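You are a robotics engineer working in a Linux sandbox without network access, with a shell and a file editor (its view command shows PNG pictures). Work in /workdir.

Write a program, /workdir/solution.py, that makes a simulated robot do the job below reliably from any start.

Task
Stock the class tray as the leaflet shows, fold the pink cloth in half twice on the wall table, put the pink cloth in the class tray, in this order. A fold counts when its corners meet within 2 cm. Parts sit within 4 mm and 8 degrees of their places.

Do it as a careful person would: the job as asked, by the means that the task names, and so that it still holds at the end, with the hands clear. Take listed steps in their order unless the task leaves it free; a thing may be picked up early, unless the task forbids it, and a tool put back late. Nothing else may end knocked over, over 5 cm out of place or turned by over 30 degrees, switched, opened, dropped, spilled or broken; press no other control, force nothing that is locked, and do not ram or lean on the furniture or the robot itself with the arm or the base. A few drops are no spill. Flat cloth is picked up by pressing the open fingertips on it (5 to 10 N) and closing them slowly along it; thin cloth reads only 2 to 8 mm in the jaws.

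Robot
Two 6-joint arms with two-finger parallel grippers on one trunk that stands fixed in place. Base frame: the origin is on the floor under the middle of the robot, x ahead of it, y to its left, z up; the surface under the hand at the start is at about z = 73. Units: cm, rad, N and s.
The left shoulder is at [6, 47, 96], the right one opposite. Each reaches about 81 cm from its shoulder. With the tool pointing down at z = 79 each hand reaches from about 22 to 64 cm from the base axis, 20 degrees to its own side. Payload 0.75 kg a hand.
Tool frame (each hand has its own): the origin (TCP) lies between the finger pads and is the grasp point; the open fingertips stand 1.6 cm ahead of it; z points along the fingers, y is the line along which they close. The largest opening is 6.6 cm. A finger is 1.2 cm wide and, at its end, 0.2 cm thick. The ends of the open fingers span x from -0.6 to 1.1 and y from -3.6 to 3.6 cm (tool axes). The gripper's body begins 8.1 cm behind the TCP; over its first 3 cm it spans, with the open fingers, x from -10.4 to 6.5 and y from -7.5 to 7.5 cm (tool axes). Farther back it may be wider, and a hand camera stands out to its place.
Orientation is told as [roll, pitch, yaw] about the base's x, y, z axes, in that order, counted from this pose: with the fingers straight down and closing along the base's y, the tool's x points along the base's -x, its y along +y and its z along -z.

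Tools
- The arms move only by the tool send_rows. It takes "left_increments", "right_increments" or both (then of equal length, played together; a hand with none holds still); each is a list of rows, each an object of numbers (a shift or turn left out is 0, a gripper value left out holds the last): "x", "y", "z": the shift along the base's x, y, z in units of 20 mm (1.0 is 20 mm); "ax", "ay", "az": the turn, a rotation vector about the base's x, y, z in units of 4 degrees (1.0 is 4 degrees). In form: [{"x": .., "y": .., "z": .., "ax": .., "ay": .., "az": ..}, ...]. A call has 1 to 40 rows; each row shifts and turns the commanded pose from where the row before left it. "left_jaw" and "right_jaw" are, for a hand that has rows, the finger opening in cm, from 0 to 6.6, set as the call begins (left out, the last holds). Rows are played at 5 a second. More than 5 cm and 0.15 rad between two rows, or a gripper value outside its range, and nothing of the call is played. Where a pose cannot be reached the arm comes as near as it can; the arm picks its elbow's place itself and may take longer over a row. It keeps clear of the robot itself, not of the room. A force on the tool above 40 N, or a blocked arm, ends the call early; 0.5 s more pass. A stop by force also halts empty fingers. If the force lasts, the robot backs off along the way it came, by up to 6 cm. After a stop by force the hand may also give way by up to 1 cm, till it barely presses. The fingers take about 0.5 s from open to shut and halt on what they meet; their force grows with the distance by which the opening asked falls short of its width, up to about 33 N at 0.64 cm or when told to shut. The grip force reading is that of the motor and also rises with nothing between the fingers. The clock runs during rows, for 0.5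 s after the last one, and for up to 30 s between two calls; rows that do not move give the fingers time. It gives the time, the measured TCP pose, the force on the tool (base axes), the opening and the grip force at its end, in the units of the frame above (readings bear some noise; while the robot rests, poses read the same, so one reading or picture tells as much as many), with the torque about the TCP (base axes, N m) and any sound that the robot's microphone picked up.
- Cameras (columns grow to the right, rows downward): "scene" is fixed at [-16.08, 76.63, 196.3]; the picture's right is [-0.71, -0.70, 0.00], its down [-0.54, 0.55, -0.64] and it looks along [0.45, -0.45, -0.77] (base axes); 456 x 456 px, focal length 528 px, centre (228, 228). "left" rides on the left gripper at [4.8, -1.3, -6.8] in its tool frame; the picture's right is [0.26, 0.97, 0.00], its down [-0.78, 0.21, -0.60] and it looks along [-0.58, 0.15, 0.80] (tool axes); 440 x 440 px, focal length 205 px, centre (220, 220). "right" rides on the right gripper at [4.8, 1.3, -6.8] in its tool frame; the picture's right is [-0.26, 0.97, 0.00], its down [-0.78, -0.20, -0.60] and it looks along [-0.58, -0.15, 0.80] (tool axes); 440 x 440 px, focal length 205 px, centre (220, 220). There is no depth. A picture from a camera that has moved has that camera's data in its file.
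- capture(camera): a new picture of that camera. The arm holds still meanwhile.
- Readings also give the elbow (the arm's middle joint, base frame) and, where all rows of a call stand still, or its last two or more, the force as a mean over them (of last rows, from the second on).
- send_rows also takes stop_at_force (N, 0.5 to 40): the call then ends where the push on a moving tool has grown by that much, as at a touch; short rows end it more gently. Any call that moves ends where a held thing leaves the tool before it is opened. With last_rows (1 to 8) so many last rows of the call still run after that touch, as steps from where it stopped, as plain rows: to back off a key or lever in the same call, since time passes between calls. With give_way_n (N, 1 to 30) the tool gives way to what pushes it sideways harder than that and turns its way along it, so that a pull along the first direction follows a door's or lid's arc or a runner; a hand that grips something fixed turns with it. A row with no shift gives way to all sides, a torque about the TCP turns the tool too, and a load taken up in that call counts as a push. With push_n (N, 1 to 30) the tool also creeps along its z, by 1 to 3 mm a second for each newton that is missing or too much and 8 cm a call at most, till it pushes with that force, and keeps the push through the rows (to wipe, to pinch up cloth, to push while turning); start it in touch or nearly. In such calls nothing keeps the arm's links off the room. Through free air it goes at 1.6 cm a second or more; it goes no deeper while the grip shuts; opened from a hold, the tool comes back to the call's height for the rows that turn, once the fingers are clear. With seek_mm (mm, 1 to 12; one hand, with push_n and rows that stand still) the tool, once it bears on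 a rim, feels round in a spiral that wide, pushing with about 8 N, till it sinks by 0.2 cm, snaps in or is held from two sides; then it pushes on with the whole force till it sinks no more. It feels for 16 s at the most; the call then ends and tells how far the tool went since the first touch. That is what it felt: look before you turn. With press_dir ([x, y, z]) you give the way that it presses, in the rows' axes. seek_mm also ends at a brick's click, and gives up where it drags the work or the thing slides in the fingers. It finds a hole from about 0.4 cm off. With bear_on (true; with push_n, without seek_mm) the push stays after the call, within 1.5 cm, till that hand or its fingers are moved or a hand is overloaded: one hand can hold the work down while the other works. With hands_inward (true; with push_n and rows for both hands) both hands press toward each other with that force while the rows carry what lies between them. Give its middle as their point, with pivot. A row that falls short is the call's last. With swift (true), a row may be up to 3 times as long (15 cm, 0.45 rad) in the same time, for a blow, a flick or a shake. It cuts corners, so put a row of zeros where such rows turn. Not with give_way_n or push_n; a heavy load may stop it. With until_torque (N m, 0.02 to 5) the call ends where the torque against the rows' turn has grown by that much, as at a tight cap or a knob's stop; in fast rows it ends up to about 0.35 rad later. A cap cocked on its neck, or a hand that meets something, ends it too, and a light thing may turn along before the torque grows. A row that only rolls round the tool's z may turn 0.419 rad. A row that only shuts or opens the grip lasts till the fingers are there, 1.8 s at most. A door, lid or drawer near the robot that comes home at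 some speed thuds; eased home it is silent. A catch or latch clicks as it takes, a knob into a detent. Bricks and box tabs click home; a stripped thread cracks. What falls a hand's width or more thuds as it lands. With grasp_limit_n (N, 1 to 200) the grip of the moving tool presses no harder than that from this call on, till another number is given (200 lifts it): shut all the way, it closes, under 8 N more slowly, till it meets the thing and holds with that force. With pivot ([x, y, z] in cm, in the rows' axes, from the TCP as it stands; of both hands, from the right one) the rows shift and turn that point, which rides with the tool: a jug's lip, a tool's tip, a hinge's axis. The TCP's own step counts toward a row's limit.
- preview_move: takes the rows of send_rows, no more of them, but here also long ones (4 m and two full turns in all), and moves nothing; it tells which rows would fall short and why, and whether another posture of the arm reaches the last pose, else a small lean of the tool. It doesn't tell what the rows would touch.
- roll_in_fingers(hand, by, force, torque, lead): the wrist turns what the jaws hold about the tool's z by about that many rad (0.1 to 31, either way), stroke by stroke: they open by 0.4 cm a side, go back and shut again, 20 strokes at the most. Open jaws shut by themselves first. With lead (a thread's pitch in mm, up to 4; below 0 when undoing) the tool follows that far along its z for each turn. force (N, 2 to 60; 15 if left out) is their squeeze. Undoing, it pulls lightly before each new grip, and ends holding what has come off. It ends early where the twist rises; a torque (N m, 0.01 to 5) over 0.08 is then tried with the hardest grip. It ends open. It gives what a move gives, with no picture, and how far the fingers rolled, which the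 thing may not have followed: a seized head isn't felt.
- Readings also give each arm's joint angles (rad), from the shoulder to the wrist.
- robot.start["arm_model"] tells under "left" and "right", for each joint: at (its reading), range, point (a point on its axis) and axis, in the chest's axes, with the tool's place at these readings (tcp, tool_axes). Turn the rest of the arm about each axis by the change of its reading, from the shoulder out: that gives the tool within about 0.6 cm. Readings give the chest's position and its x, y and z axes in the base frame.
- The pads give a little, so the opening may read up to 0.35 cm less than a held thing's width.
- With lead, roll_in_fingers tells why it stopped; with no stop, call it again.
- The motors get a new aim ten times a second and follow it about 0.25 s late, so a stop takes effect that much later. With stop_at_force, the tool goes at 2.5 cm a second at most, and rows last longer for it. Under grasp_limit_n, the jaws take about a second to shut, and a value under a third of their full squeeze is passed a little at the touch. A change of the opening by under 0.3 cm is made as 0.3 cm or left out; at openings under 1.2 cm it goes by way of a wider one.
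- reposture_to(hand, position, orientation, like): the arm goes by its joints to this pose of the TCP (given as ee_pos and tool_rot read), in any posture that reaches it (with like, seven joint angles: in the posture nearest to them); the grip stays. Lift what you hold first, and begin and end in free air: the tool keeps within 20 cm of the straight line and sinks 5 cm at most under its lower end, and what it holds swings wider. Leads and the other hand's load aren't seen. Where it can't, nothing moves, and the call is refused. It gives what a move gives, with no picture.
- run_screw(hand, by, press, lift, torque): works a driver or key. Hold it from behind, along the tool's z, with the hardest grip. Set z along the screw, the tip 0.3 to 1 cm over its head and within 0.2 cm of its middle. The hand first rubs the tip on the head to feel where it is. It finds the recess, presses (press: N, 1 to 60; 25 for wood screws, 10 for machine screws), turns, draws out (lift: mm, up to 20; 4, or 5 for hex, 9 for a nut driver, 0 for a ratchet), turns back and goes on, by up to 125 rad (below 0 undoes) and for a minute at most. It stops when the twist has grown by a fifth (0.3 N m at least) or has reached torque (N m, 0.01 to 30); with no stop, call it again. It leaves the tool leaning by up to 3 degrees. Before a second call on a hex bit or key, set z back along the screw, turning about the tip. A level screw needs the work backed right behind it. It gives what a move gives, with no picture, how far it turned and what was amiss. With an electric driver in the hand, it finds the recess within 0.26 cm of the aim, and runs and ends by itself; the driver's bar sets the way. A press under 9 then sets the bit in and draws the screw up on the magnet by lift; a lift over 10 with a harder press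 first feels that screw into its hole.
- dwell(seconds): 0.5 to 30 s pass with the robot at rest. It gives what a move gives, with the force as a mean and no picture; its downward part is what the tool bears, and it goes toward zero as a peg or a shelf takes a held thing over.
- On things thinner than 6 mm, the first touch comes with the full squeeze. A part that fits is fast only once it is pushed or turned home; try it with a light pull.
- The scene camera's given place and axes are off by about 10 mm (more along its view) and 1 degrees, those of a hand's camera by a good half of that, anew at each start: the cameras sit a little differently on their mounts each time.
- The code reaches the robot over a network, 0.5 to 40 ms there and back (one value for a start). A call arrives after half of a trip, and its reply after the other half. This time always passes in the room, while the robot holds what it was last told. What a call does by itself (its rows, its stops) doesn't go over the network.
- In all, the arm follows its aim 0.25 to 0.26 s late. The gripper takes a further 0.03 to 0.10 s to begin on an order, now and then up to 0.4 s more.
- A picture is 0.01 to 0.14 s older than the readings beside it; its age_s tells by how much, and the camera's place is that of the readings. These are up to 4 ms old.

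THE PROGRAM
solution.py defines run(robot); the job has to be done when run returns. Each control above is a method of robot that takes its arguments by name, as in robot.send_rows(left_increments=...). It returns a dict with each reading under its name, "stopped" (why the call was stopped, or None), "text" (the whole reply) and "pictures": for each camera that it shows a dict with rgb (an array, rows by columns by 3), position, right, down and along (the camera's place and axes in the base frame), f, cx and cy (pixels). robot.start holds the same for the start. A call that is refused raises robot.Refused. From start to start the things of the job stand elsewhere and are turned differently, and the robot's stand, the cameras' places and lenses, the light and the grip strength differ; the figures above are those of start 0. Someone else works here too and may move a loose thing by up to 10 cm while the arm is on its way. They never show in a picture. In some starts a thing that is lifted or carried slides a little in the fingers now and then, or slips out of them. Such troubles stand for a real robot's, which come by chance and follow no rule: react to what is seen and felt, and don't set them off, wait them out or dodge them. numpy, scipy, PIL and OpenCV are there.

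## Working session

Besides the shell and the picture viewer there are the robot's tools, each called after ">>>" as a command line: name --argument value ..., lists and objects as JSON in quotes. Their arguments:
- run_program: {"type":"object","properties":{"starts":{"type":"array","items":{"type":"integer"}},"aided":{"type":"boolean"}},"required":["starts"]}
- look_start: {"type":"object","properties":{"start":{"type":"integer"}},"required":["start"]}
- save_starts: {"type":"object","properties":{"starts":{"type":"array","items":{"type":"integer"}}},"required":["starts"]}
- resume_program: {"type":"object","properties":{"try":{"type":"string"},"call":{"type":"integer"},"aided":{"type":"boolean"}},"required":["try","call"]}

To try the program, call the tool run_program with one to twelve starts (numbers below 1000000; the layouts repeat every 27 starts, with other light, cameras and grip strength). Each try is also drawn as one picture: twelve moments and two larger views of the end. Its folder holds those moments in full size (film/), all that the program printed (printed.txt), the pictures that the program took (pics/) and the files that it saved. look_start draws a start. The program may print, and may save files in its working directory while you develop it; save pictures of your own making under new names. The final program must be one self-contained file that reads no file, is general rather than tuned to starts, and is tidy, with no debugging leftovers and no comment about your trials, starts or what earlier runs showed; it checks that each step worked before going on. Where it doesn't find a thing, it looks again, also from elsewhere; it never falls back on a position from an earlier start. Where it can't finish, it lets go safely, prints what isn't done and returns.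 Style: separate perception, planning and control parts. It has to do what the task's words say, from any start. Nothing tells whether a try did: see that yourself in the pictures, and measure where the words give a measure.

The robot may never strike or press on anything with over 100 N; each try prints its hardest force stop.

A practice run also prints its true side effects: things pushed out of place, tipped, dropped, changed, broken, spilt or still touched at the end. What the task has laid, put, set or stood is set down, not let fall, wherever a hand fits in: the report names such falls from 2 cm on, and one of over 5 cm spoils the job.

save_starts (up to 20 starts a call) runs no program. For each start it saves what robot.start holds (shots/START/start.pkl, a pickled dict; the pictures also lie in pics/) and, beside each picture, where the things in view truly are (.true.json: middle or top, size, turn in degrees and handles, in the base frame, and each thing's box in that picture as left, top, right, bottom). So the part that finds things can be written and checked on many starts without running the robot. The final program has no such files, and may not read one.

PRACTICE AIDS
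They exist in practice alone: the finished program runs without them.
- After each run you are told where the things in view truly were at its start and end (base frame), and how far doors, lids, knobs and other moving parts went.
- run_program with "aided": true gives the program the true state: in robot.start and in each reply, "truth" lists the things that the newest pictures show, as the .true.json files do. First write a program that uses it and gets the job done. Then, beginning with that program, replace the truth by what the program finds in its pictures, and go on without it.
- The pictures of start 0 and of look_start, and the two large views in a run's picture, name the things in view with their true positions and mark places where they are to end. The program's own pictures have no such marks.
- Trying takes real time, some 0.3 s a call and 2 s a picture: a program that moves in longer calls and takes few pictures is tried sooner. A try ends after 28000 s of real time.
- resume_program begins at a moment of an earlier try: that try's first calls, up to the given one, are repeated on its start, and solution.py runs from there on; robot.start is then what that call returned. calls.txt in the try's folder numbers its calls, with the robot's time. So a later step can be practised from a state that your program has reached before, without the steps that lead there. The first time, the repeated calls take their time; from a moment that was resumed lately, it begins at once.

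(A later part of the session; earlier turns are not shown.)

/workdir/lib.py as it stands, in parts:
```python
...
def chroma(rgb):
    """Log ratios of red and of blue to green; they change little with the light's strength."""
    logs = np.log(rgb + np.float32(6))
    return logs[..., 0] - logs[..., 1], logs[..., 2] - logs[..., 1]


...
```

View /workdir/v/m.png

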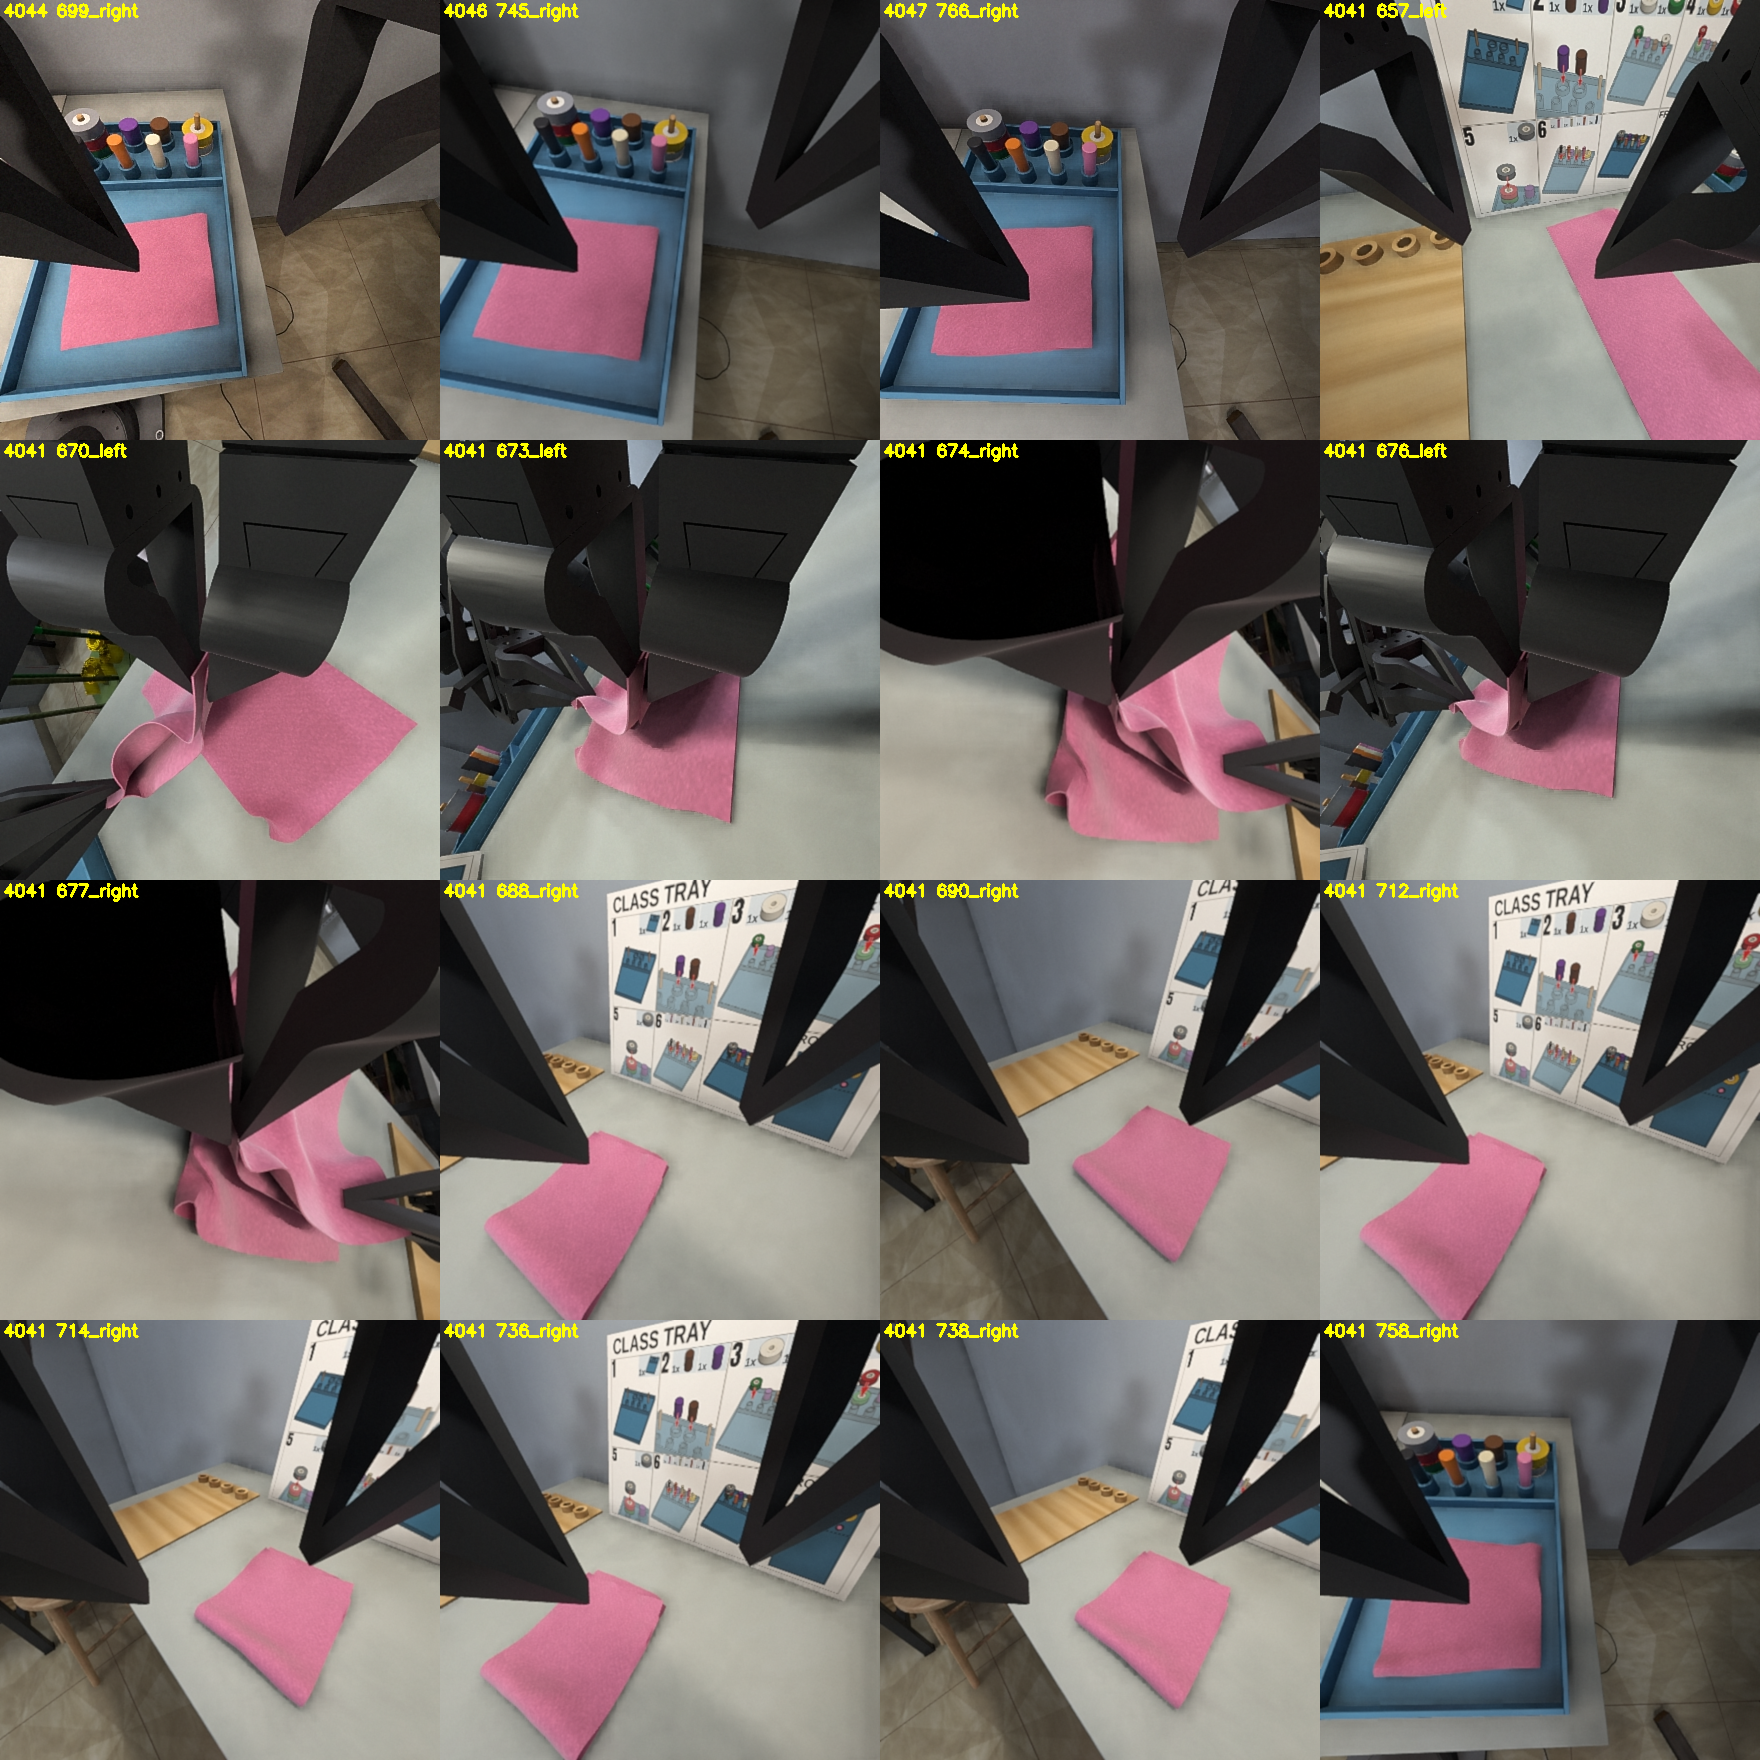

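```bash
cd /workdir && python - <<'EOF'
import cv2,numpy as np
T=[]
for n,(x,y,w) in [('688_right',(30,220,220)),('690_right',(170,200,220)),('736_right',(140,220,220)),('738_right',(170,200,220)),('670_left',(120,180,300)),('674_right',(140,180,260)),('758_right',(30,180,240)),('760_right',(60,60,330))]:
    im=cv2.imread(f'runs/105_start4041/pics/{n}.png')[::-1,::-1][y:y+w,x:x+w]
    T.append(cv2.resize(im,(480,480),interpolation=cv2.INTER_CUBIC))
cv2.imwrite('v/m.png',np.vstack([np.hstack(T[:4]),np.hstack(T[4:])]))
EOF
cat src/c_cloth.py
```

```text
# ======================================================================================
# Perception: the cloth, and the arms' joint offsets from its edges
# ======================================================================================

CLOTH_Z = TABLE_Z + 0.12


def cloth_mask(view, least=1500):
    red, blue = chroma(view.rgb)
    pink = (red > 0.28) & (red < 1.15) & (blue > 0.02) & (blue < red * 0.85) & (view.rgb[..., 0] > 55)
    overexposed = (view.rgb[..., 0] > 232) & (red > 0.08) & (blue > 0.1)
    mask = cv2.morphologyEx((pink | overexposed).astype(np.uint8), cv2.MORPH_OPEN, np.ones((3, 3)))
    _, labels, stats, _ = cv2.connectedComponentsWithStats(mask)
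    return (mask & (stats[:, cv2.CC_STAT_AREA] >= least)[labels]).astype(np.uint8)


def cloth_outline(view):
    """Pixels on the cloth's outline, with the outward normals."""
    pixels, normals = [np.zeros((0, 2))], [np.zeros((0, 2))]
    for contour in cv2.findContours(cloth_mask(view), cv2.RETR_EXTERNAL, cv2.CHAIN_APPROX_NONE)[0]:
        line = contour[:, 0].astype(float)
        along = unit(np.roll(line, -5, 0) - np.roll(line, 5, 0))
        pixels.append(line[::4])
        normals.append((along[:, ::-1] * [-1, 1])[::4])
    pixels, normals = np.vstack(pixels), np.vstack(normals)
    seen = view.sees(pixels) & view.sees(pixels + 4 * normals)
    pixels, normals = pixels[seen], normals[seen]
    if not len(pixels):
        return pixels, normals
    profiles = view.profiles(pixels, normals, 3)
    offsets, strength = peaks(rises(profiles[..., 1] - profiles[..., 0]))
    inside, outside = profiles[:, 0], profiles[:, -1]
    clean = (strength > 5) & (outside.mean(1) > 0.4 * inside.mean(1)) & (chroma(outside)[0] < 0.62 * chroma(inside)[0])
    return (pixels + normals * offsets[:, None])[clean], normals[clean]


def table_gains(views):
    """Colour gains that make the table top round the cloth neutral."""
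    colours = []
    for view in views:
        pixels, normals = cloth_outline(view)
        colours.append(view.sample(pixels + 5 * normals))
    colours = np.vstack(colours)
    return 1 / np.median(colours / colours.mean(1, keepdims=True), 0)


def find_offsets(camera, views):
    """The joint offsets that make the open cloth's four edges agree in all views, and its corners."""
    outlines = [cloth_outline(view) for view in views]
    points = [view.on_level(pixels, CLOTH_Z) for view, (pixels, _) in zip(views, outlines)]
    tangents = [unit(view.on_level(pixels + normals[:, ::-1] * [-1, 1], CLOTH_Z) - p)
                for view, (pixels, normals), p in zip(views, outlines, points)]
    facing = np.concatenate([np.arctan2(t[:, 0], -t[:, 1]) for t in tangents])
    if len(facing) < 200:
        raise Trouble("the cloth is not in sight")
    yaw = np.angle(np.exp(4j * facing).sum()) / 4
    sides = np.round((facing - yaw) / (pi / 2)).astype(int) % 4
    usable = np.cos(4 * (facing - yaw)) > 0.3
    if min(np.bincount(sides[usable], minlength=4)) < 10:
        raise Trouble("an edge of the cloth is not in sight")
    points = np.vstack(points)
    middle = np.median(points, 0)
    ranges = np.concatenate([norm(v.on_level(o[0], CLOTH_Z) - v.camera.p, axis=1) for v, o in zip(views, outlines)])
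    angles = yaw + np.arange(4) * pi / 2
    spans = [np.median((points[usable & (sides == k)] - middle) @ heading(angles[k])) for k in range(4)]

    def misses(x):
        for view in views:
            camera.place(view, x[:6])
        flat = np.vstack([view.on_level(pixels, CLOTH_Z) for view, (pixels, _) in zip(views, outlines)]) - middle
        across = flat[:, 0] * np.cos(x[6:10])[sides] + flat[:, 1] * np.sin(x[6:10])[sides] - x[10:][sides]
        return (across * views[0].f / ranges)[usable]

    x = np.r_[np.zeros(6), angles, spans]
    stiffness = np.r_[200, 60, 60, 60, 60, 20, np.full(4, 1.0), np.full(4, 0.01)]
    start = x.copy()
    for scale in (12, 6, 3, 1.5, 0.8, 0.8):
        now = misses(x)
        slopes = np.stack([(misses(x + 1e-4 * e) - now) / 1e-4 for e in np.eye(14)], 1)
        x += robust_step(slopes, -now, np.ones(len(now)), scale, stiffness, start - x)
    lines = np.c_[np.cos(x[6:10]), np.sin(x[6:10])]
    corners = [np.r_[np.linalg.solve(lines[[k - 1, k]], x[10:][[k - 1, k]]), 0] + middle for k in range(4)]
    return x[:6], np.array(corners)


def waist_offsets(shoulders, corners):
    """The turn of each arm about its waist that makes both see the cloth in the same place, and how far they still differ."""
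    left, right = corners
    right = min((np.roll(right, k, 0) for k in range(4)), key=lambda c: norm(c - left))
    swing = np.transpose([way * np.cross(UP, c - shoulder)[:, :2].ravel() for way, shoulder, c in zip((1, -1), shoulders, (left, right))])
    apart = (right - left)[:, :2].ravel()
    turns = robust_step(swing, apart, np.ones(8), 0.2, [1.0, 1.0], np.zeros(2))
    return turns, abs(apart - swing @ turns).max()


def find_all_offsets(cameras, shots, widths):
    """Each arm's joint offsets and true views, from its shots of the cloth: (picture, read tool pose, joint angles)."""
    offsets, views, corners = [], [], []
    for camera, own, width in zip(cameras, shots, widths):
        pictures, tools, angles = zip(*own)
        camera.find_mount(pictures, tools, width)
        camera.gains = np.ones(3)
        camera.gains = table_gains([camera.view(picture, q, 0, width) for picture, q in zip(pictures, angles)])
        views.append([camera.view(picture, q, 0, width) for picture, q in zip(pictures, angles)])
        for found, result in zip((offsets, corners), find_offsets(camera, views[-1])):
            found.append(result)
    turns, disagreement = waist_offsets([camera.kinematics.shoulder for camera in cameras], corners)
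    if not disagreement < 1.2:
        raise Trouble("the two hands' cameras do not agree on where the cloth is")
    for camera, own, turn, own_views in zip(cameras, offsets, turns, views):
        own[0] = turn * camera.kinematics.sign
        for view in own_views:
            camera.place(view, own)
    return offsets, views


def edge_points(views):
    """Points on the cloth's outline on the table, with their outward directions."""
    points, facing = [], []
    for view in views:
        pixels, normals = cloth_outline(view)
        flat = view.on_level(pixels, CLOTH_Z)
        along = unit(view.on_level(pixels + normals[:, ::-1] * [-1, 1], CLOTH_Z) - flat)
        points.append(flat)
        facing.append(np.cross(UP, along))
    return np.vstack(points), np.vstack(facing)


def find_cloth(views, beyond=0.0, depth=np.nan):
    """The corners, anticlockwise from the near right one, from the outline beyond this x; not a number where an edge is not seen.

    The cloth's depth, if given, stands in for its near edge.
    """
    points, facing = edge_points(views)
    points, facing = points[points[:, 0] > beyond], facing[points[:, 0] > beyond]
    lines = np.full((4, 3), np.nan)
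    yaw = np.angle(np.exp(4j * np.arctan2(facing[:, 1], facing[:, 0])).sum()) / 4
    for k in range(4):
        normal = heading(yaw + pi + k * pi / 2)
        along, side = np.cross(UP, normal), points[facing @ normal > 0.87]
        if len(side) >= 6:
            middle = np.median(side, 0)
            shift, slope = robust_step(np.c_[np.ones(len(side)), (side - middle) @ along], (side - middle) @ normal,
                                       np.ones(len(side)), 0.15, [0.01, 3.0], np.zeros(2))
            normal = normal - slope * along
            lines[k] = normal[0], normal[1], -normal @ middle - shift
    if np.isnan(lines[0, 0]):
        lines[0] = -lines[2] - [0, 0, depth]
    meetings = np.cross(lines, np.roll(lines, -1, 0))
    return np.c_[meetings[:, :2] / meetings[:, 2:], np.full(4, CLOTH_Z)]


def far_corner(view, near, side):
    """The far corner, on the left (side 1) or the right (-1), of cloth that lies near a point; the point itself if there is none.

    A corner that is out of sight is placed by the edges that run toward it.
    """
    rows, columns = np.nonzero(cloth_mask(view) & view.free)
    points, mirror = view.on_level(np.c_[columns, rows], CLOTH_Z), np.array([1, side, 1])
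    points = points[norm(points - near, axis=1) < 6]
    if not len(points):
        return near
    outermost = points[np.argmax(points @ [1, side, 0])]
    reach = 1.6 if view.sees(view.project(outermost + 0.2 * circle(4))).all() else 4.0
    return mirror * (mirror * points[norm(points - outermost, axis=1) < reach]).max(0)


def cloth_size(corners):
    """Its depth and its width."""
    sides = norm(np.roll(corners, -1, 0) - corners, axis=1)
    return (sides[:2] + sides[2:]) / 2
```

View /workdir/v/m.png

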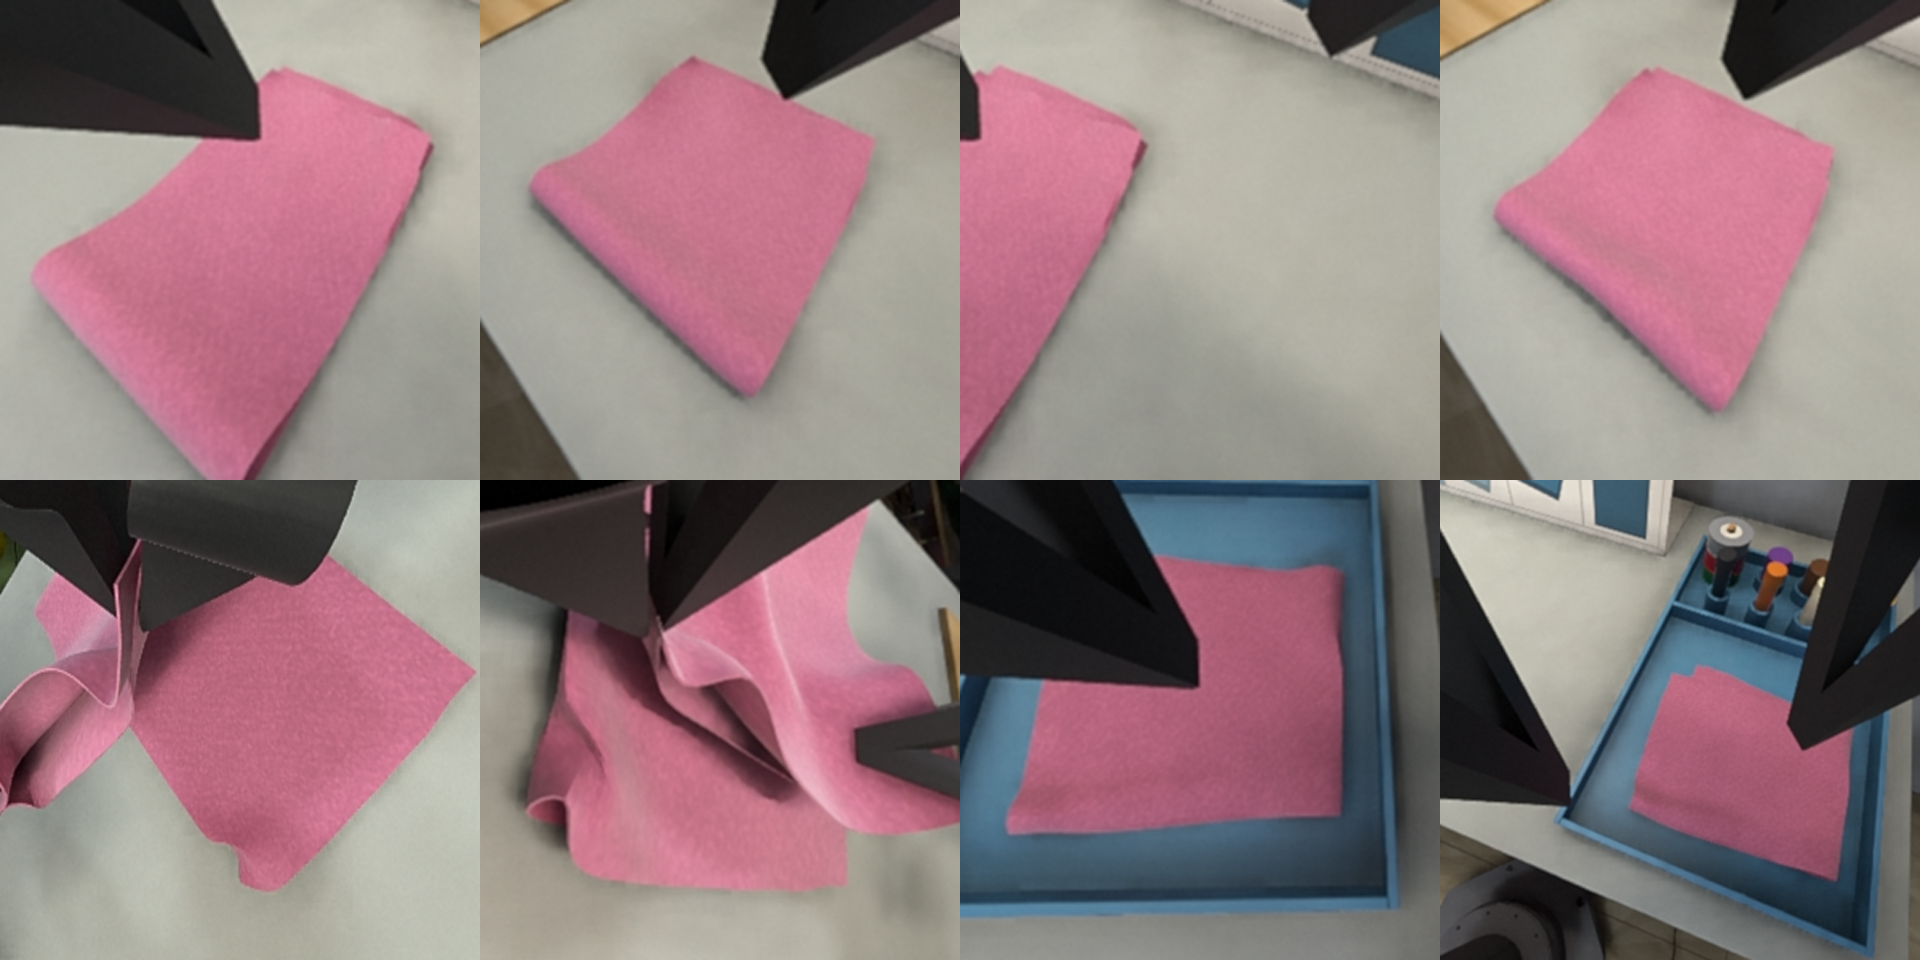

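```bash
cd /workdir && cat > t96.py <<'EOF'
import sys,glob,cv2,numpy as np,os
from lib import chroma
T=[]
for d in sorted(glob.glob(f'runs/{sys.argv[1]}_start*')):
    F=sorted(glob.glob(f'{d}/pics/*.png'),key=lambda f:int(os.path.basename(f).split('_')[0]))
    last=max(i for i,f in enumerate(F) if 'left' in f)
    R=F[last+2:]
    print(d,len(R),[os.path.basename(f)[:-10] for f in R])
    for f in (R[1],R[-1]):
        im=cv2.imread(f)[::-1,::-1];r,b=chroma(im[...,::-1]);m=((r>0.28)&(r<1.15)&(b>0.02)&(b<r*0.85)).astype(np.uint8)
        n,l,s,c=cv2.connectedComponentsWithStats(m);k=1+np.argmax(s[1:,4]);x,y,w,h=s[k,:4];W=max(w,h)+24
        p=cv2.getRectSubPix(np.ascontiguousarray(im),(int(W),int(W)),(float(x+w/2),float(y+h/2)))
        p=cv2.resize(p,(320,320),interpolation=cv2.INTER_CUBIC);cv2.putText(p,d[-4:]+' %d'%(len(R)//2-1),(3,16),0,0.55,(0,255,255),2);T.append(p)
while len(T)%6: T.append(T[0]*0)
cv2.imwrite('v/m.png',np.vstack([np.hstack(T[i:i+6]) for i in range(0,len(T),6)]))
EOF
python t96.py 105
```

```text
runs/105_start4036 6 ['754', '756', '774', '776', '796', '798']
runs/105_start4037 4 ['733', '735', '755', '757']
runs/105_start4038 4 ['653', '655', '675', '677']
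runs/105_start4039 4 ['725', '727', '747', '749']
runs/105_start4040 4 ['671', '673', '693', '695']
runs/105_start4041 8 ['688', '690', '712', '714', '736', '738', '758', '760']
runs/105_start4042 4 ['682', '684', '704', '706']
runs/105_start4043 4 ['696', '698', '717', '719']
runs/105_start4044 4 ['677', '679', '699', '701']
runs/105_start4045 4 ['694', '696', '716', '718']
runs/105_start4046 4 ['723', '725', '745', '747']
runs/105_start4047 4 ['744', '747', '766', '768']
```

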